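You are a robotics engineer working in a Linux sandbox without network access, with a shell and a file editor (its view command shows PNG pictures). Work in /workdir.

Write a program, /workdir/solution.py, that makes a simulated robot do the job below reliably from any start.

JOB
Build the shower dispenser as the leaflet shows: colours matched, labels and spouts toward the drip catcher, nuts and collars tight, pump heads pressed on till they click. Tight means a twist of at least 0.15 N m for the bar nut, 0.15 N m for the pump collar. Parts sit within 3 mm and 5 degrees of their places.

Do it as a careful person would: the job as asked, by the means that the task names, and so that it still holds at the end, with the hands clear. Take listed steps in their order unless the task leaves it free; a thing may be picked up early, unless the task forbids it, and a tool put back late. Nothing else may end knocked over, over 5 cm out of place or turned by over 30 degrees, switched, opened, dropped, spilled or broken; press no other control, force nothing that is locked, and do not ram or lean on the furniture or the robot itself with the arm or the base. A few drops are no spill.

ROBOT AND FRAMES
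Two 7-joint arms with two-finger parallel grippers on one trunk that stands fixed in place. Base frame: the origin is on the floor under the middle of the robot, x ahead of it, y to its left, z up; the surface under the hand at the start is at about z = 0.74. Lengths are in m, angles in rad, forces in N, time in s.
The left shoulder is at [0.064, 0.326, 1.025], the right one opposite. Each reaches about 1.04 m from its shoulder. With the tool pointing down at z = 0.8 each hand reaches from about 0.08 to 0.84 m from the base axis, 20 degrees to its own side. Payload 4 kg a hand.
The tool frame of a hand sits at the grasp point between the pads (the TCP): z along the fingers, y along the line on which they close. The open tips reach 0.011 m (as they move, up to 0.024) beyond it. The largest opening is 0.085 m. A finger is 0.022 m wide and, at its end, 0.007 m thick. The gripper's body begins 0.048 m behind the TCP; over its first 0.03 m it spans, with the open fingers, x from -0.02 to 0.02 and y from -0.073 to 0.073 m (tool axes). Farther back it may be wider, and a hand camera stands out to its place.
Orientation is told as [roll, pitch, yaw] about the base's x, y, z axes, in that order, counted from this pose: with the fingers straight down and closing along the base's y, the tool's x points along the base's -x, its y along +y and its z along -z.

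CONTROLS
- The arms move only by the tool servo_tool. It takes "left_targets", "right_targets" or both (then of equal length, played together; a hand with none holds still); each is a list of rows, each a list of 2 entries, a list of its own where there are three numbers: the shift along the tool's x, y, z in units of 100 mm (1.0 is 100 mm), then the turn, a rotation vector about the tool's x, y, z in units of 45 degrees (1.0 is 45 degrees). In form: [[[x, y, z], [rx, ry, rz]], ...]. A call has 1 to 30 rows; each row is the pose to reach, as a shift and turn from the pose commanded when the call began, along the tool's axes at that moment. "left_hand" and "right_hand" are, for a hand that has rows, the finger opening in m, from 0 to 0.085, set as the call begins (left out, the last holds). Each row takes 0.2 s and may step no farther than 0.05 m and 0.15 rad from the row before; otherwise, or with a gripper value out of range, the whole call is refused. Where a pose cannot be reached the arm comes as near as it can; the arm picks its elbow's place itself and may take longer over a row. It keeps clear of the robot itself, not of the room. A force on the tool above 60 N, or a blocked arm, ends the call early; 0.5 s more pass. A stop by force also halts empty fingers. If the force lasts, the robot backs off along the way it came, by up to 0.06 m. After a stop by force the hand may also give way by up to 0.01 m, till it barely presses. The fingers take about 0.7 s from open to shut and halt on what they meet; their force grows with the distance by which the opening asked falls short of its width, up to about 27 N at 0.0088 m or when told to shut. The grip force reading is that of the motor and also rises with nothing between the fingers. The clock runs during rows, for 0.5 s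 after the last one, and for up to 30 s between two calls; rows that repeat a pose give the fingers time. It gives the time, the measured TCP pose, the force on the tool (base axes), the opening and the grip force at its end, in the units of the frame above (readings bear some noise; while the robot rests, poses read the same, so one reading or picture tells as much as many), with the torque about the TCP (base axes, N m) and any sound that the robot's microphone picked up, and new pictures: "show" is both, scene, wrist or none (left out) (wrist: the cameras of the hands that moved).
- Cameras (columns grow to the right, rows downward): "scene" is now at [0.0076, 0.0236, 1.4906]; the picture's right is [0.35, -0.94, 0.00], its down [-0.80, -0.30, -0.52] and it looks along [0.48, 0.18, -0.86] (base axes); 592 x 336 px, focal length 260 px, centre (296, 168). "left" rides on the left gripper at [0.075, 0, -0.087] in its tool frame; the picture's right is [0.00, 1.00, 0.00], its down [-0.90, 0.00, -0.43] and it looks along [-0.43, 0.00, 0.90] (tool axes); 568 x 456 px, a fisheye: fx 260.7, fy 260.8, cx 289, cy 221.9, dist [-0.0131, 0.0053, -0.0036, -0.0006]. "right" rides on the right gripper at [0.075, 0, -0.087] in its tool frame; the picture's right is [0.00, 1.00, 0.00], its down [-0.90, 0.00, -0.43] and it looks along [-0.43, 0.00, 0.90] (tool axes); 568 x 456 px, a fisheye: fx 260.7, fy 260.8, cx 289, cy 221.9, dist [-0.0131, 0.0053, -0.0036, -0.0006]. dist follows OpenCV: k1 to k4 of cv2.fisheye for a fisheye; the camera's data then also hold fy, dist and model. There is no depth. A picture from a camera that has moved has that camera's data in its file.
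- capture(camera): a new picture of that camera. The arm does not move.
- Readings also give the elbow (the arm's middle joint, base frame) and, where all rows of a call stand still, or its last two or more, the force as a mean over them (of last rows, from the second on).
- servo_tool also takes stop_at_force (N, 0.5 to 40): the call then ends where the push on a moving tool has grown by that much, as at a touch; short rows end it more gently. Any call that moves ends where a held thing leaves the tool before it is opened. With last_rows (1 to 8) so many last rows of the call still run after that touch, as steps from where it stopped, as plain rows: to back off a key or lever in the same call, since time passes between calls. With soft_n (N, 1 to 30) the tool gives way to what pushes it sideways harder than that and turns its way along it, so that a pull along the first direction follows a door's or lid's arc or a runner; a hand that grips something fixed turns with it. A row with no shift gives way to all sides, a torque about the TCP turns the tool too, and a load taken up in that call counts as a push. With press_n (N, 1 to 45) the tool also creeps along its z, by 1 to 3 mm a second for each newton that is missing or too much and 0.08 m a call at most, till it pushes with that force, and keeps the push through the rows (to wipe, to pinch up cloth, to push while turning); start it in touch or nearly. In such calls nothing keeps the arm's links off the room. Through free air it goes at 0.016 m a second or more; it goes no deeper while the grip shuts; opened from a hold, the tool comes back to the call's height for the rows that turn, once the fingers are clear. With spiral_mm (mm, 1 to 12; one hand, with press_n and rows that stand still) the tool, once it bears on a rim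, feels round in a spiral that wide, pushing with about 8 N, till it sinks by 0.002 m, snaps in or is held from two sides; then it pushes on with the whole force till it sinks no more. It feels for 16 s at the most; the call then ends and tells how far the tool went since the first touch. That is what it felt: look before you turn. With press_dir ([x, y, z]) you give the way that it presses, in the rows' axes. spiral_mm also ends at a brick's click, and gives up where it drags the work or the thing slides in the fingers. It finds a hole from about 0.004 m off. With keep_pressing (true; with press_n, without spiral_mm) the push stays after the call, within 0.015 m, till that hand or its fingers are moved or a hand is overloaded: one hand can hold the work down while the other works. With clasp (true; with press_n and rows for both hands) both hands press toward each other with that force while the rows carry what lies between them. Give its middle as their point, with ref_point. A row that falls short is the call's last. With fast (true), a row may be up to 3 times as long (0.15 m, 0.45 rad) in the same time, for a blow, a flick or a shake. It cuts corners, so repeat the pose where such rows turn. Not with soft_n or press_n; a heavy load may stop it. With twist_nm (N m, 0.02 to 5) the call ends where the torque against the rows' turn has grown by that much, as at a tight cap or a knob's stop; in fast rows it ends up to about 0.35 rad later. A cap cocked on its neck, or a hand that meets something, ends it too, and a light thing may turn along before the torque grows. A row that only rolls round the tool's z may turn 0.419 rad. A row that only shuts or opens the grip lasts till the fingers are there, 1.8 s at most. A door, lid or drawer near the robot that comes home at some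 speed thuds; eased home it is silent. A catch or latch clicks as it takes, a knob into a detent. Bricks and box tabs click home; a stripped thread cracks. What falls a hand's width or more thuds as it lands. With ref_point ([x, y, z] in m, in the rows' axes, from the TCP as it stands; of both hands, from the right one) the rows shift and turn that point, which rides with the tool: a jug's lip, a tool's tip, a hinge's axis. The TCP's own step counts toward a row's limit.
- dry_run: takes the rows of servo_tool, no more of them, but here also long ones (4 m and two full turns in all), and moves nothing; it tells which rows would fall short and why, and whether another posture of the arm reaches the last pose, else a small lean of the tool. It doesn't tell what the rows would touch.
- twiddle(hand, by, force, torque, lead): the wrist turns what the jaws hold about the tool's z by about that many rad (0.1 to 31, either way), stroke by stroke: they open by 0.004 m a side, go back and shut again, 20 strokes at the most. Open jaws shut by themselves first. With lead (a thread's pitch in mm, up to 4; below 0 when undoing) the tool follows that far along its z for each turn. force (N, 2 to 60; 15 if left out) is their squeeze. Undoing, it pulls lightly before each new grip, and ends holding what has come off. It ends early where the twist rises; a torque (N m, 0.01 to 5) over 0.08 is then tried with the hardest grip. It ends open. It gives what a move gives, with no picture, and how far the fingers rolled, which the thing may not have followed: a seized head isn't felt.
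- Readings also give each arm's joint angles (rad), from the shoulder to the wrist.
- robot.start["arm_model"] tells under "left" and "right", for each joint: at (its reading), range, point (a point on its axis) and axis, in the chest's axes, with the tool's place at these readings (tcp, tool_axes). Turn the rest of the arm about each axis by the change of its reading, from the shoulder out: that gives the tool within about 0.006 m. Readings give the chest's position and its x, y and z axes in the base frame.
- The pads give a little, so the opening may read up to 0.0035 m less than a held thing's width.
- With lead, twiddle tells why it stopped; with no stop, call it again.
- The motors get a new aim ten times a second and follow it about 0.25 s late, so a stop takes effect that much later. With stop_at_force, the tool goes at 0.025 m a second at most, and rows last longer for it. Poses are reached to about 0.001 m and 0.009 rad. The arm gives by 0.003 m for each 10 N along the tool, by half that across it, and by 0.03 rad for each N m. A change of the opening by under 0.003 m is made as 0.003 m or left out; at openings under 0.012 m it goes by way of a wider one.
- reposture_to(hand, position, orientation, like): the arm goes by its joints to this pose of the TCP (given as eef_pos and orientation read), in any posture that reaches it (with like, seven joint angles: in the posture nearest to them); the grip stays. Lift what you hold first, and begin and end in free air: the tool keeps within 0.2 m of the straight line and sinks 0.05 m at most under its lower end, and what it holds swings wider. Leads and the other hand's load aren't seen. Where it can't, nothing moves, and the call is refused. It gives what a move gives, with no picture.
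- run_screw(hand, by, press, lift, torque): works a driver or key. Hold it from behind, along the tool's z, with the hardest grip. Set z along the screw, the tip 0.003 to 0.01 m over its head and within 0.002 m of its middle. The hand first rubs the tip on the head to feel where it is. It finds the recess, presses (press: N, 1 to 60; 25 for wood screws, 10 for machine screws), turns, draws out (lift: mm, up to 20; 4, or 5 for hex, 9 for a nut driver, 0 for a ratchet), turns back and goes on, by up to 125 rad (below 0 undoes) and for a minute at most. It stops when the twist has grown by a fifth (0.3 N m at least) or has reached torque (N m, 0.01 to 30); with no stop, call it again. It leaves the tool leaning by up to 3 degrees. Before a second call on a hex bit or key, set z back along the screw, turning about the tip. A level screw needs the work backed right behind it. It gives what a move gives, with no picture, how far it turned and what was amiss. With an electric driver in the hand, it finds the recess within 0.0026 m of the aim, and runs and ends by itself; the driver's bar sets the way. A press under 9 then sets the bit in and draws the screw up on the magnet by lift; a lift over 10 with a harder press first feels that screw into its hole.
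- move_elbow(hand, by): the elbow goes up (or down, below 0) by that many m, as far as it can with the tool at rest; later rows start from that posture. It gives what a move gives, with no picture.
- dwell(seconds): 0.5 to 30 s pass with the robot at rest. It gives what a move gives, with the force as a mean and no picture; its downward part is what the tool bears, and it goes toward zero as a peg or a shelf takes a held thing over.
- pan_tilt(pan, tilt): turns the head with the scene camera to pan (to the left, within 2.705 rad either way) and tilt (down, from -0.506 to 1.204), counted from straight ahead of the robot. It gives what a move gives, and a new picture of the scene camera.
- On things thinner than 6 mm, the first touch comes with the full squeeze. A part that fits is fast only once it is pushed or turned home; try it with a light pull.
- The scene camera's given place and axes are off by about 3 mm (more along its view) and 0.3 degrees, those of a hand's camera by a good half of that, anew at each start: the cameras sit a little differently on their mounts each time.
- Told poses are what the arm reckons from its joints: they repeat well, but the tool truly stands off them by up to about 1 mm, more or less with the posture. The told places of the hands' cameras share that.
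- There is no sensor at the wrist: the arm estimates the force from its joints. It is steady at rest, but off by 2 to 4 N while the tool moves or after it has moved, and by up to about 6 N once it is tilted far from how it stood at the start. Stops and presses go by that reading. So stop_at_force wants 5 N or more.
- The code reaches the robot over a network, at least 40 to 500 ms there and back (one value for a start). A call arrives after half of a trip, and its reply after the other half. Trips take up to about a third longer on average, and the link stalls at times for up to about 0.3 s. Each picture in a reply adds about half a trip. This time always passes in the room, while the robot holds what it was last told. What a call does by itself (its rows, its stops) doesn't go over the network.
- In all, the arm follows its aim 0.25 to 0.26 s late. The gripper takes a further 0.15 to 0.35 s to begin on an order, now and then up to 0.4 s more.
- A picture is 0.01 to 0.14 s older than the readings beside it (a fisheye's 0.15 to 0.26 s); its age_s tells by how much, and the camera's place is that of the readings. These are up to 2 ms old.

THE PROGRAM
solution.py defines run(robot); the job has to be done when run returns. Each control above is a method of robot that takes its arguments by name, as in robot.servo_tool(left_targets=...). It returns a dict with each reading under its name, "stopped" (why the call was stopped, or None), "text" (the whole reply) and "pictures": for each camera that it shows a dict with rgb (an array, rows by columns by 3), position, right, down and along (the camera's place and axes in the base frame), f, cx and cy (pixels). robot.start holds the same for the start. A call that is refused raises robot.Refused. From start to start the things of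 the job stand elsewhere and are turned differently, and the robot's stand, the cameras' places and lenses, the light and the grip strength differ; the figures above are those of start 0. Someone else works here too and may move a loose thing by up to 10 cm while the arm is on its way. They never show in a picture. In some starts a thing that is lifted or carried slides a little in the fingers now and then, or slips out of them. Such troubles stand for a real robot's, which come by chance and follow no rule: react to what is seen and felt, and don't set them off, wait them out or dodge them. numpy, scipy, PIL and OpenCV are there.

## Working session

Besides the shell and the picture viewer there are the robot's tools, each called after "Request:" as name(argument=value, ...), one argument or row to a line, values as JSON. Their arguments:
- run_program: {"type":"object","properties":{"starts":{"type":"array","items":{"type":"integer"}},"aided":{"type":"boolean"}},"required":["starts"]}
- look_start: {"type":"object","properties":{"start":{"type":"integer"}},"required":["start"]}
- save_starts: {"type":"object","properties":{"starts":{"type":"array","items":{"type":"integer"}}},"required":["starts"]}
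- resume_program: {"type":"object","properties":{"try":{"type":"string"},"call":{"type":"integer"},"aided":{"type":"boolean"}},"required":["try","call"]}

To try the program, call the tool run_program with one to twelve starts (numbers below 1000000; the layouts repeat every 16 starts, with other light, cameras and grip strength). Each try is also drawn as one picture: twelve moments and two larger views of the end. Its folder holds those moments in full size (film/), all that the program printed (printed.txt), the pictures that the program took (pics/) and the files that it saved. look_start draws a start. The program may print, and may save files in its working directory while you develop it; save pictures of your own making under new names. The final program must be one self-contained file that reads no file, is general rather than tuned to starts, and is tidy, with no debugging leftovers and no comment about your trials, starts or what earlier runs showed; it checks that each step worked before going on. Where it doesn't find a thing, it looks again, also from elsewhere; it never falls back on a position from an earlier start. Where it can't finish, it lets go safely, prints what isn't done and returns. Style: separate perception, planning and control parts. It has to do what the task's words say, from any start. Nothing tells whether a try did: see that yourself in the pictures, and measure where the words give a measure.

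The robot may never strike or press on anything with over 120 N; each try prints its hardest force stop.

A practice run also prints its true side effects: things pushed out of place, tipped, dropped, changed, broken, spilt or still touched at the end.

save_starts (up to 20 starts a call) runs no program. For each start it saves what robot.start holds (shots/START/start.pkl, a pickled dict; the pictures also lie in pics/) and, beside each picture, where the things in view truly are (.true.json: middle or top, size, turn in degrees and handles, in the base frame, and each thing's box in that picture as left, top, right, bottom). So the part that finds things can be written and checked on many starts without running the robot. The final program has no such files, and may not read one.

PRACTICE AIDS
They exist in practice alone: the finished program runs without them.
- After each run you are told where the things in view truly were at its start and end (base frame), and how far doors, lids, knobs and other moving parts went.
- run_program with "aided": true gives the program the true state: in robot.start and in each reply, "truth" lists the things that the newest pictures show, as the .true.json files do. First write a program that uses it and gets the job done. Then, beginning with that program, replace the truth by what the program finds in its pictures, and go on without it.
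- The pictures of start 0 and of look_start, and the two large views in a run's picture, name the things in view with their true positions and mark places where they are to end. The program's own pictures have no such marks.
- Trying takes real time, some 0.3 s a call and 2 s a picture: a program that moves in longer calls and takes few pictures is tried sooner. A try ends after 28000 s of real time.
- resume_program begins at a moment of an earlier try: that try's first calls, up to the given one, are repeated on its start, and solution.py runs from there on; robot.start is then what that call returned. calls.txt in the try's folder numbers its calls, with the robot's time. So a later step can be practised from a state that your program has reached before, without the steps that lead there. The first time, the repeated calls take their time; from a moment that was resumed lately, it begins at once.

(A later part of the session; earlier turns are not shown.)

```bash
cd /workdir && cat src/d_planning* src/e_control*
```

```text
# =============================================================================
# Planning: where the hand can be, and how to hold a part for its seat
# =============================================================================

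TABLE_AREA = (0.15, -0.45), (0.85, 0.90)
OVER_LOOSE_THINGS = TABLE + 0.150       # nothing that may have been moved stands as high
TAKING, LEAVING, SNUG = 0.012, 0.008, 0.006     # by how much the fingers open round a part
SIGHT_LINE = np.linspace(CAMERA, (0, 0, 0.025), 60)


class Load(NamedTuple):
    """A thing in the hand."""
    thing: Thing
    in_tool: np.ndarray
    taken_from: np.ndarray


class Grasp(NamedTuple):
    cost: float
    tool: np.ndarray = None     # the tool's pose in the thing's frame
    opening: float = None
    blind: bool = False         # whether something hides the thing from the camera


class Reach:
    """The poses that the arm takes easily, with its elbow up."""

    UPPER_ARM, FOREARM, WRIST = 0.421, 0.314, 0.310

    def __init__(self, shoulder):
        self.shoulder = shoulder

    def middle_yaw(self, position):
        return bearing(position - self.shoulder) + np.pi

    def hand(self, pose):
        return hand_of(pose, self.middle_yaw(pose[:3, 3]))

    def allows(self, hand):
        fingers = hand.pose[:3, 2]
        arm = hand.position - self.WRIST * fingers - self.shoulder
        length, out = np.linalg.norm(arm), np.hypot(*arm[:2])
        if not 0.27 < length < 0.712 or out < 0.12 or fingers[2] > -0.5:
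            return False
        rise, gap = np.arctan2(arm[2], out), (self.UPPER_ARM ** 2 - self.FOREARM ** 2) / length
        upper_slope = rise + np.arccos((length + gap) / (2 * self.UPPER_ARM))
        fore_slope = rise - np.arccos((length - gap) / (2 * self.FOREARM))
        forearm = np.cos(fore_slope) * heading(bearing(arm)) + np.sin(fore_slope) * UP
        return upper_slope < 1.62 and forearm @ fingers > np.cos(1.95)

    def strain(self, hand):
        """Small for an upright hand with the wrist joint in the middle of its range."""
        return (abs(hand.yaw - self.middle_yaw(hand.position)) / np.pi) ** 4 + np.hypot(hand.pitch, hand.roll)


@lru_cache(maxsize=None)
def hand_skin(opening):
    points = np.vstack([block.skin() for block in hand_blocks(opening)])
    return points[points[:, 2] > -0.175]


@lru_cache(maxsize=None)
def shape_skin(shape):
    return np.vstack([block.skin() for block in shape.blocks])


def bulk(opening, load=None):
    """Points over the hand and its load, in the tool frame."""
    points = hand_skin(round(opening, 3))
    return np.vstack([points, carry(load.in_tool, shape_skin(load.thing.shape))]) if load else points


class Relief:
    """A height map of the known things, grown sideways by several margins."""

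    CELL, MARGINS = 0.001, (0.002, 0.005, 0.009, 0.016)

    def __init__(self, things):
        self.low, high = np.array(TABLE_AREA)
        heights = np.full(np.rint((high - self.low) / self.CELL).astype(int)[::-1], TABLE, np.float32)
        outlines = [carry(thing.pose, block.corners()) for thing in things for block in thing.shape.blocks]
        for corners in sorted(outlines, key=lambda corners: corners[:, 2].max()):
            cv2.fillConvexPoly(heights, cv2.convexHull(self.cells(corners)), corners[:, 2].max())
        sizes = [1 + 2 * round(margin / self.CELL) for margin in self.MARGINS]
        self.maps = np.dstack([cv2.dilate(heights, cv2.getStructuringElement(cv2.MORPH_ELLIPSE, (n, n)))
                               for n in sizes])

    def cells(self, points):
        return np.rint((points[:, :2] - self.low) / self.CELL).astype(np.int32)

    def headroom(self, points, hand):
        """Per point of the tool frame and per margin, the height over what is below."""
        points = carry(hand.pose, points)
        x, y = np.clip(self.cells(points), 0, np.array(self.maps.shape[1::-1]) - 1).T
        return points[:, 2:] - self.maps[y, x]

    def crowding(self, points, hand):
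        """0 in the open, more near things, infinite where the hand would touch."""
        inside = (self.headroom(points, hand) < 0).sum(axis=0)
        return np.inf if inside[0] else np.sqrt(inside[1:]) @ (0.15, 0.05, 0.02)

    def clear_height(self, points, hand):
        """The lowest height of the TCP at which the hand is well clear here."""
        return hand.position[2] - self.headroom(points, hand)[:, -1].min() + 0.012

    def cruise_height(self, points, start, goal):
        """The lowest height of the TCP for a safe straight move between two places."""
        ends = np.array([np.r_[hand.position[:2], 0, hand[1:]] for hand in (start, goal)])
        count = 2 + int(np.abs(ends[1] - ends[0]) @ (100, 100, 0, 12, 12, 12))
        hands = [Hand(row[:3], *row[3:]) for row in np.linspace(*ends, count)]
        return max(max(self.clear_height(points, hand),
                       OVER_LOOSE_THINGS - carry(hand.pose, points)[:, 2].min()) for hand in hands)


def askew(kind, yaw):
    return kind is HEADS and abs(np.cos(yaw)) > 0.1


def grip(kind, yaw, pitch):
    """The tool's pose in a part's frame. A leaning finger is set with its low
    corner near the part's axis, so that the pads cover as much as they can; on a
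    head that is taken askew, the fingers keep off the spout."""
    axes = Hand(np.zeros(3), yaw, pitch).pose[:3, :3]
    off_middle = -0.006 * np.clip(pitch / 0.3, -1, 1)
    if askew(kind, yaw):
        off_middle = 0.0065 * np.sign(np.sin(yaw))
    low_corner = 0.011 * abs(np.sin(pitch)) + off_middle * np.sin(pitch)
    height = kind.tips + max(low_corner - kind.dip, 0)
    return frame(UP * height - axes @ (off_middle, 0, tip_reach(kind.span)), axes)


def peek(hand, thing):
    """The hand raised from a grasp till the fingertips are just over the thing."""
    top = carry(thing.pose, thing.shape.hull)[:, 2].max()
    return hand.raised(top + 0.012 - carry(hand.pose, (0, 0, tip_reach(thing.kind.span)))[2])


def between_pads(planned, reached):
    """A part's pose in the tool frame once the pads have centred and squared it."""
    off = reached @ inverse(planned)
    return frame(off[:3, 3] * (1, 0, 1), turned(turn_of(off[:3, :3]) * (0, 1, 0))) @ planned


class Planner:
    """Chooses hand poses that are in reach and clear of the known things."""

    LEANS = (0.0, 0.15, 0.3, 0.45, 0.6, 0.75, -0.15, -0.3, -0.45, -0.6, -0.75)

    def __init__(self, reach, things):
        self.reach, self.relief = reach, Relief(things)

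    def cost(self, hand, load, slack):
        """Of coming down to this pose for a part, or going up from it."""
        kind = load.thing.kind
        lowest = carry(hand.pose @ load.in_tool, load.thing.shape.hull)[:, 2].min()
        lifted = hand.raised(max(OVER_LOOSE_THINGS - lowest, kind.entry + 0.03))
        points = bulk(kind.span + slack)
        if not (self.reach.allows(hand) and self.reach.allows(lifted)):
            return np.inf
        if carry(hand.pose, points)[:, 2].min() < lowest:
            return np.inf
        return self.reach.strain(hand) + self.relief.crowding(points, hand)

    def seating(self, load, seat):
        """The cheapest way round to set a load on its seat: (cost, its pose there)."""
        kind = load.thing.kind
        poses = [seat @ upright((0, 0, 0), k * TURN / kind.seatings) for k in range(kind.seatings)]
        costs = [self.cost(self.reach.hand(pose @ inverse(load.in_tool)), load, LEAVING) for pose in poses]
        return min(costs), poses[np.argmin(costs)]

    def takings(self, thing, shunned):
        """The ways to take a thing. Hands like the shunned ones have failed before."""
        kind = thing.kind
        for yaw, lean, station in product(kind.grips, self.LEANS, kind.stations):
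            tool = frame((station, 0, 0)) @ grip(kind, yaw, lean)
            hand, load = self.reach.hand(thing.pose @ tool), Load(thing, inverse(tool), thing.pose)
            for slack, price in ((TAKING, 0.0), (SNUG, 1.0)):
                cost = self.cost(hand, load, slack) + price
                if np.isfinite(cost):
                    blind = self.relief.headroom(SIGHT_LINE, peek(hand, thing))[:, 1].min() < 0
                    cost += 2 * abs(lean) + 10 * abs(station) + 1.5 * blind + askew(kind, yaw)
                    cost += sum(np.cos(hand.yaw - other.yaw) ** 2 for other in shunned)
                    yield Grasp(cost, tool, kind.span + slack, blind)

    def grasp(self, thing, seat, shunned=()):
        """The cheapest way to take a thing to its seat."""
        best = Grasp(np.inf)
        for option in sorted(self.takings(thing, shunned), key=lambda option: option.cost):
            if option.cost >= best.cost - 0.1:
                break
            cost = option.cost + self.seating(Load(thing, inverse(option.tool), thing.pose), seat)[0]
            if cost < best.cost:
                best = option._replace(cost=cost)
        return best

    def vantage(self, hand, point, points, floor=None):
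        """A pose, turned like the hand, with the camera over a point or as nearly as
        the arm allows, and as low as is safe; None if there is none."""
        over = at_height(point, 0) - at_height(carry(hand.pose, CAMERA), 0)
        for share in (1.0, 0.6, 0.3, 0.0):
            there = hand.at(hand.position + share * over)
            lowest = (self.relief.cruise_height(points, there, there) if floor is None
                      else max(self.relief.clear_height(points, there), floor))
            for rise in (0.0, 0.03, 0.06):
                if self.reach.allows(there.at_height(lowest + rise)):
                    return there.at_height(lowest + rise)
        return None

    def overlook(self, point, points, floor=None, yaw=None):
        """A vantage over a point, leaning if the point is too far for an upright hand."""
        middle = self.reach.middle_yaw(point)
        yaw = middle if yaw is None else middle + wrap(yaw - middle)
        hands = [self.vantage(Hand(point, yaw, lean), point, points, floor) for lean in self.LEANS]
        return min((hand for hand in hands if hand), default=None,
                   key=lambda hand: abs(hand.pitch) + 10 * spacing(carry(hand.pose, CAMERA), point))


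def survey_hands(shift):
    """Poses from which the camera sees the whole table, in a loop."""
    places = [(0.36, 0.72), (0.37, 0.50), (0.39, 0.28), (0.36, 0.06), (0.36, -0.16)]
    places += [(0.52, y) for y in (-0.08, 0.12, 0.32, 0.52, 0.72)]
    return [Hand(np.array([x + shift[0], y + shift[1], 1.02]), TURN / 4) for x, y in places]


def calibration_hands(reach, stand):
    """High and low poses for the open hand, with the camera all round the stand."""
    centre, along = stand[:3, 3], stand[:3, 0]
    middle = reach.middle_yaw(centre)
    across = middle + wrap(yaw_of(stand) + TURN / 4 - middle, np.pi)
    diagonals = middle + wrap(yaw_of(stand) - middle, TURN / 4) + (np.arange(4) - 1.5) * TURN / 4
    high = [Hand(centre + side * 0.08 * along + 0.06 * heading(across) + 0.17 * UP, across)
            for side in (-1, 1)]
    high += [Hand(centre + 0.21 * UP, yaw) for yaw in diagonals]
    return ([hand for hand in high if reach.allows(hand)],
            [Hand(centre + 0.07 * UP, yaw) for yaw in diagonals[::-1]])


class Scene:
    """What is known of the things on the table. A thing that is in the hand, or
    hasn't been found, has no pose."""

    def __init__(self, reach):
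        self.reach = reach
        self.stand, self.rack = Thing(STANDS), Thing(RACKS)
        self.loose = [Thing(BARS), Thing(CATCHERS),
                      *(Thing(kind, colour) for kind in (FLASKS, RINGS) for colour in COLOURS),
                      *(Thing(kind) for kind in [COLLARS] * 3 + [HEADS] * 3 + [NUTS] * 2)]
        self.vacant = []    # flat places from which parts have been taken

    def unpack_rack(self):
        self.rack.shape = RACK
        self.loose += [Thing(CORES, pose=self.rack.pose @ frame(hole)) for hole in RACK_HOLES]

    def fitted(self, part, step):
        self.loose.remove(part)
        self.stand.shape = self.stand.shape.with_parts([(part.shape, step.seat)])

    def vacated(self, load):
        if load.thing.kind in (FLASKS, RINGS, COLLARS) and abs(load.taken_from[2, 3] - TRAY) < 0.002:
            self.vacant.append(load.taken_from[:3, 3])

    def known(self, but=None):
        return [thing for thing in (self.stand, self.rack, *self.loose)
                if thing.pose is not None and thing is not but]

    def planner(self, but=None):
        return Planner(self.reach, self.known(but))

    def seat(self, step):
        return self.stand.pose @ frame(step.seat)

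    def start(self, step):
        """The pose from which the step's part is screwed or pressed on, or its seat."""
        return self.seat(step) @ frame(UP * step.kind.drive)

    def sits(self, part, step, raised=0.0):
        """Whether a part is on its seat, or above it by no more than it may be raised."""
        off = inverse(self.seat(step)) @ part.pose
        period, hull = part.shape.period, part.shape.hull
        rise = (carry(off, hull) - hull)[:, 2].max()
        return (np.hypot(*off[:2, 3]) < 0.0035 and rise < raised + 0.0033
                and (not period or abs(wrap(yaw_of(off), period)) < 0.07))

    def parking(self, load):
        """Where to put a load down: where it was, but a head not back on its peg."""
        if load.thing.kind is HEADS:
            return upright(self.vacant[-1], yaw_of(load.taken_from))
        return load.taken_from


# =============================================================================
# Control
# =============================================================================

TOUCHED, LOST_HOLD = "force on the tool changed", "left the tool"     # in the robot's replies


class Setback(Exception):
    """Something didn't go as planned, and the step has to be tried afresh."""


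class Arm:
    """Moves one hand through absolute poses by way of the relative servo rows."""

    STEP, SWING = 0.04, 0.135                           # most per row
    SCATTER = np.diag([0.0005] * 3 + [0.004] * 3) ** 2  # of reached about commanded poses
    DRIFT = np.diag([0.00012] * 3 + [0.0003] * 3) ** 2

    def __init__(self, robot, side):
        self.robot, self.side = robot, side
        self.shoulder = np.add(robot.start["chest position"],
                               at_height(robot.start["arm_model"][side]["point"][0], 0))
        self.clicks = 0
        self.read(robot.start)
        self.resume()

    def read(self, reply, yaw_near=None):
        """Takes in a reply. The whole turns of the yaw follow from the wrist joint."""
        self.reply = reply
        self.clicks += any(sound in str(reply.get("heard")) for sound in ("snap", "click"))
        self.joints = reply[f"{self.side}_joint angles"]
        self.width = reply[f"{self.side}_grip_width"]
        self.force = np.array(reply[f"{self.side}_ft_force"])
        position = np.array(reply[f"{self.side}_eef_pos"])
        roll, pitch, yaw = reply[f"{self.side}_orientation"]
        if yaw_near is None:
            yaw_near = bearing(position - self.shoulder) + np.pi - self.joints[6]
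        self.hand = Hand(position, yaw_near + wrap(yaw - yaw_near), pitch, roll)

    def resume(self):
        """After a call that steers by itself, rows count from where the hand is."""
        self.commanded, self.doubt = self.hand, self.SCATTER.copy()

    def move(self, goal=None, opening=None, step=STEP, hold=0, **options):
        """Goes straight to the goal. Returns why it was stopped, or None."""
        goal = self.commanded if goal is None else goal
        while True:
            start = np.r_[self.commanded.position, self.commanded[1:]]
            change = np.r_[goal.position, goal[1:]] - start
            count = int(np.ceil(max(np.linalg.norm(change[:3]) / step,
                                    np.abs(change[3:]).sum() / self.SWING, 1e-9)))
            last = count + hold <= 30
            shares = np.minimum(np.arange(1, (count + hold if last else 20) + 1) / count, 1)
            path = [Hand(p[:3], *p[3:]) for p in start + shares[:, None] * change]
            asked = {key: value for key, value in options.items() if last or key != "show"}
            if opening is not None:
                asked[f"{self.side}_hand"], opening = float(opening), None
            stopped = self.follow(path, asked)
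            if stopped or last:
                return stopped

    def follow(self, path, options):
        before, to_tool = self.commanded, inverse(self.commanded.pose)
        rows = [[list(step[:3, 3] / 0.1), list(turn_of(step[:3, :3]) / (np.pi / 4))]
                for step in (to_tool @ hand.pose for hand in path)]
        reply = self.robot.servo_tool(**{f"{self.side}_targets": rows}, **options)
        goal, stopped = path[-1], reply["stopped"]
        self.read(reply, None if stopped and self.side == "left" else goal.yaw)
        travel, miss = goal.position - before.position, self.hand.position - goal.position
        if stopped and TOUCHED in stopped and travel.any():
            line = travel / np.linalg.norm(travel)
            self.commanded = goal.at(goal.position + line * (miss @ line))
        elif stopped or "press_n" in options:
            self.resume()
        elif np.linalg.norm(miss) > 0.012:
            self.resume()
            return "the arm fell short"
        else:
            self.commanded = goal
            if np.linalg.norm(travel) > 0.008 and "stop_at_force" not in options:
                self.reckon(travel)
        return stopped

    def reckon(self, travel):
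        """A Kalman step on the commanded pose, which the robot doesn't tell."""
        lever = np.eye(6)
        lever[:3, 3:] = np.cross(np.eye(3), travel).T
        doubt = lever @ self.doubt @ lever.T + self.DRIFT
        gain = doubt @ np.linalg.inv(doubt + self.SCATTER)
        told, seen = self.commanded.pose, self.hand.pose
        error = np.r_[seen[:3, 3] - told[:3, 3], turn_of(seen[:3, :3] @ told[:3, :3].T)]
        self.commanded = hand_of(nudged(told, gain @ error), self.commanded.yaw)
        self.doubt = doubt - gain @ doubt

    def lower(self, goal, force, step=0.004):
        """Feels its way down to a goal. Returns how far above it the hand ends.
        A stop that comes with headway is tried again, as the force reading drifts."""
        for _ in range(8):
            before = self.hand.position[2]
            stopped = self.move(goal, step=step, stop_at_force=force)
            if TOUCHED not in (stopped or "") or before - self.hand.position[2] < 0.001:
                break
        return self.hand.position[2] - goal.position[2]

    def feel_round(self, force, width_mm):
        """Presses down and spirals till the load sinks."""
        down = self.commanded.pose[:3, :3].T @ -UP
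        self.move(hold=1, press_n=force, spiral_mm=width_mm, press_dir=list(down))

    def press_till_click(self, goal, depths):
        """Pushes by aiming ever deeper under a goal; the arm's give sets the force."""
        before = self.clicks
        for depth in depths:
            if self.clicks == before:
                self.move(goal.raised(-depth), step=0.001, hold=1)

    def screw(self, by, lead, torque):
        """Turns what is between the jaws, by up to an angle. Returns the angle rolled,
        and whether the twist rose to the torque."""
        rolled, stopped = 0.0, ""
        for _ in range(8):
            turn = np.copysign(min(abs(by) - rolled, 31), by)
            self.read(self.robot.twiddle(hand=self.side, by=turn, force=15, torque=torque, lead=lead * 1000))
            rolled += abs(self.reply.get("fingers rolled", 0.0))
            stopped = self.reply["stopped"] or ""
            if rolled > abs(by) - 1 or "rose to the torque" in stopped or "off" in stopped.split():
                break
        self.resume()
        return rolled, "rose to the torque" in stopped

    def tangled(self):
        return self.joints[1] < 0 or max(abs(self.joints[0]), abs(self.joints[2])) > 1.7

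    def unwind(self):
        """Brings the arm into the posture that Reach reckons with."""
        self.read(self.robot.reposture_to(
            hand=self.side, position=[0.45, 0.3, 1.1], orientation=[0, 0, 0],
            like=[-0.2, 0.3, -0.4, 1.4, 0.15, 1.45, 2.8]))
        self.resume()
```

```bash
cd /workdir && cat src/f_job*
```

```text
class Carrier:
    """Moves the left hand, and what it holds, among the known things."""

    TOUCH = 6.0     # the lightest touch that the arm feels reliably

    def __init__(self, arm, scene):
        self.arm, self.scene, self.load = arm, scene, None

    def bulk(self):
        return bulk(self.arm.width, self.load)

    def move(self, goal=None, **options):
        stopped = self.arm.move(goal, **options)
        self.check_load()
        if stopped:
            raise Setback(stopped)

    def lower(self, goal, **options):
        """Feels its way to a goal; returns how far above it the hand was held up."""
        left = self.arm.lower(goal, self.TOUCH, **options)
        self.check_load()
        return left

    def check_load(self):
        if self.load and (self.arm.width < 0.004 or LOST_HOLD in (self.arm.reply["stopped"] or "")):
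            load, self.load = self.load, None
            load.thing.pose = upright(at_height(carry(self.arm.hand.pose, load.in_tool[:3, 3]), TRAY))
            raise Setback(f"the {load.thing.kind.name} slipped out of the fingers")

    def travel(self, goal, **options):
        """Goes up, over and down to a goal."""
        if goal is None:
            raise Setback("the place is out of reach")
        here = self.arm.commanded
        points = np.vstack([self.bulk(), bulk(options.get("opening", self.arm.width))])
        cruise = self.scene.planner().relief.cruise_height(points, here, goal)
        if here.position[2] < cruise - 0.003:
            self.move(here.at_height(cruise))
        if goal.position[2] >= cruise - 0.003:
            return self.move(goal, **options)
        self.move(goal.at_height(cruise), opening=options.pop("opening", None))
        if self.lower(goal) > 0.002:
            raise Setback("something is in the hand's way")
        if options:
            self.move(**options)

    def rise(self):
        self.move(self.arm.commanded.at_height(max(self.arm.hand.position[2], 1.05)))

    def untangle(self):
        """Puts the arm right if it has swung over into another posture."""
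        if self.arm.tangled():
            self.rise()
            self.arm.unwind()

    def take(self, thing, tool):
        """Comes down round a thing, to the tool pose in its frame, and grips it."""
        kind, hand = thing.kind, hand_of(thing.pose @ tool, self.arm.commanded.yaw)
        self.move(hand.at_height(self.arm.commanded.position[2]))
        if self.lower(hand) > 0.002:
            raise Setback(f"the fingers were held up beside the {kind.name}")
        opening = self.arm.width
        self.move(opening=0.0, hold=4)
        if abs(self.arm.width - kind.span) > 0.003:
            self.move(opening=opening, hold=4)
            raise Setback(f"the fingers missed the {kind.name}")
        in_tool = between_pads(inverse(tool), inverse(self.arm.hand.pose) @ thing.pose)
        self.load, thing.pose = Load(thing, in_tool, thing.pose), None

    def insert(self, goal):
        """Lowers the load onto a seat, feeling round where it is held up."""
        kind, floor = self.load.thing.kind, goal.position[2] - 0.002
        if self.lower(goal.at_height(floor), step=0.0025) - 0.002 > kind.caught:
            self.arm.feel_round(8, 2.5)
            self.check_load()
            if self.lower(self.arm.commanded.at_height(floor), step=0.0025) - 0.002 > kind.caught:
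                raise Setback(f"the {kind.name} doesn't go onto its seat")

    def let_go(self, pose):
        """Opens the fingers; the load is expected to settle at the pose."""
        thing, self.load = self.load.thing, None
        thing.pose = pose
        self.move(opening=thing.kind.span + LEAVING, hold=4)

    def put_down(self, pose):
        """Sets the load down on the table, so that it can be taken afresh."""
        hand = self.scene.reach.hand(pose @ inverse(self.load.in_tool))
        self.travel(hand.raised(0.03 + self.load.thing.kind.entry))
        self.lower(hand.raised(-0.006))
        self.let_go(pose)


# =============================================================================
# Looking: which pictures to take, and what they mean for the scene
# =============================================================================

class Scout:
    """Takes pictures and keeps the scene up to date."""

    def __init__(self, carrier):
        self.carrier, self.arm, self.scene = carrier, carrier.arm, carrier.scene
        self.reach, self.stand = self.scene.reach, self.scene.stand
        self.mount = np.zeros(6)

    def look(self, hand, near=False, **options):
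        """The view from a pose; a near one is reached in a straight line."""
        (self.carrier.move if near else self.carrier.travel)(hand, hold=2, show="wrist", **options)
        pose, load = self.arm.hand.pose, self.carrier.load
        held = load and (load.thing.shape, pose @ load.in_tool)
        return View(self.arm.reply["pictures"]["left"], self.mount, pose, self.arm.width, held)

    def take_stock(self, views, low, high, things):
        """Confirms the things where they were, or else finds them in the area."""
        for thing in things:
            found = thing.pose is not None and sighted(views, thing, thing.pose, 0.005)
            thing.pose = settled(views, thing, found.pose) if found and found.score > FOUND else None
        plan = Plan(views, low, high)
        for thing in things:
            if thing.pose is None:
                found = discover(plan, thing, self.scene.known())
                thing.pose = settled(views, thing, found.pose) if found else None

    def survey(self, things):
        """Looks over the whole table for those of the things that aren't found, and
        again from elsewhere if need be. Returns the last views."""
        views = []
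        for shift in ((0, 0), (0, 0.10), (0.05, -0.06)):
            missing = [thing for thing in things if thing.pose is None]
            if missing:
                views = [self.look(hand) for hand in survey_hands(shift) if self.reach.allows(hand)]
                self.take_stock(views, *TABLE_AREA, missing)
        for thing in things:
            if thing.pose is None:
                raise Setback(f"the {thing.kind.name} isn't to be seen")
        return views

    def find_again(self, thing):
        """Looks for a thing round its last place, then everywhere."""
        if thing.pose is not None:
            centre, planner = thing.position, self.scene.planner()
            back = self.reach.middle_yaw(centre)
            places = [centre + 0.07 * heading(back + k * TURN / 4) for k in (1, 2, 3)]
            hands = [planner.overlook(place, self.carrier.bulk(), floor=0.99) for place in places]
            span = 0.13 + thing.shape.radius
            self.take_stock([self.look(hand) for hand in hands if hand], centre - span, centre + span, [thing])
        self.survey([thing])

    def calibrate(self):
        """Measures the camera's mount on the stand's dots. Returns their colours."""
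        high, low = calibration_hands(self.reach, self.stand.pose)
        views = [self.look(hand) for hand in high]
        found = None
        if views and sighted(views[-1:], self.stand, self.stand.pose, 0.008):
            self.carrier.travel(low[0])
            views += [self.look(hand, near=True) for hand in low]
            found = calibrate(views, self.stand.pose)
        if not found:
            self.find_again(self.stand)
            raise Setback("the stand's dots aren't clear")
        self.mount, self.stand.pose = found
        colours = [colour_at(views, self.stand.pose @ frame((x, 0, 0)), 0.010, 0.012) for x in POCKETS]
        if set(colours) != set(COLOURS):
            raise Setback("the colours of the stand's dots aren't clear")
        return colours

    def find_everything(self):
        """Finds the stand, calibrates on it, and then finds the parts. Returns the
        colours of the stand's dots."""
        views = self.survey([self.stand])
        colours = persist(self.calibrate)
        for view in views:
            view.remount(self.mount)
        parts = [self.scene.rack, *self.scene.loose]
        self.take_stock(views, *TABLE_AREA, parts)
        self.survey(parts)
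        self.scene.unpack_rack()
        return colours

    def spot(self, thing):
        """A fresh view of a loose thing from above, wherever it now is."""
        for _ in range(3):
            if thing.pose is not None:
                aside = 0.04 * heading(self.reach.middle_yaw(thing.position) + TURN / 4)
                point = thing.position + aside * (thing.kind is CORES)
                opening = thing.kind.span + TAKING
                view = self.look(self.scene.planner().overlook(point, bulk(opening)), opening=opening)
                found = sighted([view], thing, thing.pose, 0.006)
                if found:
                    thing.pose = frame(at_height(found.pose[:3, 3], thing.position[2]), found.pose[:3, :3])
                    return view
            self.find_again(thing)
        raise Setback(f"the {thing.kind.name} can't be made out")

    def find_label(self, flask):
        """Turns the flask's frame so that the label is its front."""
        faces = [flask.pose @ upright((0, 0, 0), k * TURN / 4) for k in range(4)]
        for pose in sorted(faces, key=lambda pose: -pose[:3, 1] @ (flask.position - self.arm.shoulder)):
            hand = self.scene.planner().overlook(carry(pose, (0, -0.11, 0)), self.carrier.bulk(),
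                                                 yaw=yaw_of(pose) + TURN / 4)
            if hand and has_label(self.look(hand), pose):
                flask.pose = pose
                return
        raise Setback("no label shows on the flask")

    def close_in(self, thing, grasp, first_view):
        """Brings the open fingers just over a thing and refines its pose from there."""
        hand = peek(self.reach.hand(thing.pose @ grasp.tool), thing)
        views = [first_view, self.look(hand, opening=grasp.opening)]
        found = sighted(views[1:], thing, thing.pose, 0.003) and sighted(views, thing, thing.pose, 0.003)
        if found:
            thing.pose = settled(views, thing, found.pose)
        elif not grasp.blind and thing.kind is not CORES:   # a shaded core melts into its rack
            raise Setback(f"the {thing.kind.name} isn't where it was")

    def look_at_seat(self, step, hover):
        """Two views of a seat, the second from the pose that hover() gives; the
        stand's pose is brought up to date. Returns the views."""
        for _ in range(3):
            aside = 0.06 * hover().pose[:3, 1] * (step.kind is BARS)
            point = self.scene.start(step)[:3, 3] + aside
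            views = [self.look(self.scene.planner().vantage(hover(), point, self.carrier.bulk()))]
            if self.follow_stand(views):
                views.append(self.look(hover()))
                if self.follow_stand(views[1:]) and self.follow_stand(views):
                    return views
            self.find_again(self.stand)
        raise Setback("the stand can't be made out")

    def follow_stand(self, views):
        """Refines the stand's pose; it counts as pushed only where that fits clearly better."""
        firm, pushed = (fit(views, self.stand.shape, self.stand.pose, sliding(STAND, reach))
                        for reach in (0.0005, 0.006))
        found = pushed if pushed.score > firm.score + 0.05 else firm
        if found.score > FOUND:
            self.stand.pose = found.pose
        return found.score > FOUND

    def true_start(self, step, views):
        """Where the step's part is to be set, centred on what guides it there."""
        start, edges = self.scene.start(step), self.stand.shape.edges
        if step.kind.guide is None:
            return start
        near = np.hypot(edges[:, 0] - step.seat[0], edges[:, 1] - step.seat[1]) < 0.0175
        guide = self.stand.shape.showing(edges[near & (edges[:, 2] > step.kind.guide)])
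        found = fit(views, guide, self.stand.pose, sliding(guide, 0.002)[:2])
        return found.pose @ inverse(self.stand.pose) @ start if found.score > SEEN else start

    def check_grip(self, view):
        """Measures how the load lies in the fingers. A catcher shows too little of that."""
        load = self.carrier.load
        if load.thing.kind is not CATCHERS:
            found = grip_seen(view, load.thing.kind, view.hand_pose @ load.in_tool)
            if found.score > SEEN:
                self.carrier.load = load._replace(in_tool=inverse(view.hand_pose) @ found.pose)

    def inspect(self, thing):
        """Measures a part that the hand has just left on the stand. Returns whether
        it was seen there."""
        here, planner, points = self.arm.commanded, self.scene.planner(), self.carrier.bulk()
        above = here.at_height(planner.relief.cruise_height(points, here, here) + 0.01)
        views = [self.look(above, near=True)]
        aside = -0.06 * self.stand.pose[:3, 1] * thing.kind.long
        for turn in (0, TURN / 4, -TURN / 4):
            hand = planner.overlook(thing.position + aside, points, yaw=here.yaw + turn)
            views += [self.look(hand)] if hand else []
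            self.follow_stand(views[-2:])
            found = seated(views[-2:], thing.kind, thing.pose)
            if found:
                thing.pose = found.pose
                return True
        return False


# =============================================================================
# The job
# =============================================================================

def persist(action, *arguments, tries=5):
    for left in reversed(range(tries)):
        try:
            return action(*arguments)
        except Setback as setback:
            if not left:
                raise
            print(f"Trying again: {setback}.")


class Builder:
    """Carries out the leaflet's steps."""

    TIGHTENING = 0.25   # N m

    def __init__(self, robot):
        self.robot, self.arm = robot, Arm(robot, "left")
        self.scene = Scene(Reach(self.arm.shoulder))
        self.carrier = Carrier(self.arm, self.scene)
        self.scout = Scout(self.carrier)
        self.steps = leaflet(COLOURS)
        self.begin_step()

    def begin_step(self):
        self.part = None    # the part that has been taken for the step
        self.on_seat = False
        self.shunned = []   # the grasps that have failed
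        self.fumbles = 0    # how often it hasn't gone onto its seat with this grip

    def build(self):
        right = Arm(self.robot, "right")
        right.move(right.hand.at_height(max(right.hand.position[2], 1.15)))
        right.move(right.hand.at((0.25, -0.58, 1.15)))
        self.carrier.untangle()
        self.steps = leaflet(self.scout.find_everything())
        while self.steps:
            persist(self.install, self.steps[0], tries=10)
            self.scene.fitted(self.part, self.steps.pop(0))
            self.begin_step()

    def install(self, step):
        """Takes a step on from wherever it stands."""
        if not self.on_seat:
            if self.carrier.load and self.fumbles >= 2:
                self.put_back()
            if not self.carrier.load:
                self.pick(self.part or self.choose(step), step)
            self.place(step)
        if step.kind.lead:
            self.screw(step)
        elif step.kind.drive:
            self.press(step)

    def choose(self, step):
        """Of the parts that would do for a step, the one that is easiest to take."""
        def cost(thing):
            return np.inf if thing.pose is None else self.grasp(thing, step).cost

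        options = [thing for thing in self.scene.loose
                   if thing.kind is step.kind and thing.colour == step.colour]
        return min(options, key=cost) if len(options) > 1 else options[0]

    def grasp(self, thing, step):
        return self.scene.planner(but=thing).grasp(thing, self.scene.start(step), self.shunned)

    def pick(self, thing, step):
        self.carrier.untangle()
        view = self.scout.spot(thing)
        if thing.kind is FLASKS:
            self.scout.find_label(thing)
        grasp = self.grasp(thing, step)
        if grasp.tool is None:
            self.scout.find_again(thing)
            raise Setback(f"there is no room to grasp the {thing.kind.name}")
        self.shunned.append(self.scene.reach.hand(thing.pose @ grasp.tool))
        self.scout.close_in(thing, grasp, view)
        self.carrier.take(thing, grasp.tool)
        self.part, self.shunned, self.fumbles = thing, [], 0
        self.clicks = self.arm.clicks
        self.scene.vacated(self.carrier.load)

    def put_back(self):
        self.carrier.put_down(self.scene.parking(self.carrier.load))

    def place(self, step):
        """Sets the load on its seat, lets go, and checks how it sits."""
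        kind, carrier, scene = step.kind, self.carrier, self.scene
        self.fumbles += 1
        cost, pose = scene.planner().seating(carrier.load, scene.start(step))
        if np.isinf(cost):
            raise Setback("the seat can't be reached with this grip")
        way_round = inverse(scene.start(step)) @ pose

        def hand_for(start):
            return scene.reach.hand(start @ way_round @ inverse(carrier.load.in_tool))

        def hover():
            return hand_for(scene.start(step)).raised(kind.entry - kind.drive + 0.025)

        views = self.scout.look_at_seat(step, hover)
        self.scout.check_grip(views[-1])
        start = self.scout.true_start(step, views)
        goal = hand_for(start)
        carrier.move(goal.raised(kind.entry - kind.drive + 0.005))
        carrier.insert(goal)
        carrier.let_go(start)
        if not (self.scout.inspect(self.part) and scene.sits(self.part, step, kind.drive)):
            raise Setback(f"the {kind.name} doesn't sit right")
        self.on_seat = True

    def screw(self, step):
        """Runs a nut or collar down its thread till it is tight."""
        kind, part = step.kind, self.part
        centre = at_height(part.position, self.scene.start(step)[2, 3])
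        hand = Hand(centre + grip(kind, 0, 0)[:3, 3], self.scene.reach.middle_yaw(centre))
        self.carrier.travel(hand, opening=kind.span + TAKING)
        thread = TURN * kind.drive / kind.lead
        rolled, tight = self.arm.screw(thread + 3 * TURN, kind.lead, self.TIGHTENING)
        part.pose = frame(centre - UP * kind.drive)
        seen = self.scout.inspect(part)
        if not tight or (rolled < 0.8 * thread and not (seen and self.scene.sits(part, step))):
            self.carrier.travel(hand.raised(part.position[2] - centre[2]))
            self.arm.screw(-rolled - TURN, -kind.lead, self.TIGHTENING)
            self.on_seat, part.pose = False, frame(centre)
            self.carrier.move(opening=kind.span + LEAVING, hold=4)
            raise Setback(f"the {kind.name} doesn't run down tight")

    def press(self, step):
        """Presses a head on with the shut fingertips till it clicks."""
        part, seat = self.part, self.scene.seat(step)
        top = at_height(part.position, seat[2, 3] + part.shape.top)
        home = Hand(top + UP * tip_reach(0), self.scene.reach.middle_yaw(top))
        if self.arm.clicks == self.clicks:
            self.carrier.travel(home.raised(step.kind.drive + 0.006), opening=0.0)
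            self.arm.press_till_click(home, (0.0005, 0.003, 0.0055))
        part.pose = frame(at_height(top, seat[2, 3]), part.pose[:3, :3])
        seen = self.scout.inspect(part)
        if self.arm.clicks == self.clicks and not (seen and self.scene.sits(part, step)):
            self.on_seat = False
            raise Setback("the pump head doesn't click")

    def withdraw(self):
        """Puts down what the hand still holds and takes it clear."""
        for action in ([self.put_back] if self.carrier.load else []) + [self.carrier.rise]:
            try:
                action()
            except (Setback, self.robot.Refused) as trouble:
                print(f"While withdrawing: {trouble}.")


def run(robot):
    builder = Builder(robot)
    try:
        builder.build()
    except (Setback, robot.Refused) as trouble:
        print(f"Stopped: {trouble}. Not done: {', '.join(map(str, builder.steps))}.")
    builder.withdraw()
```

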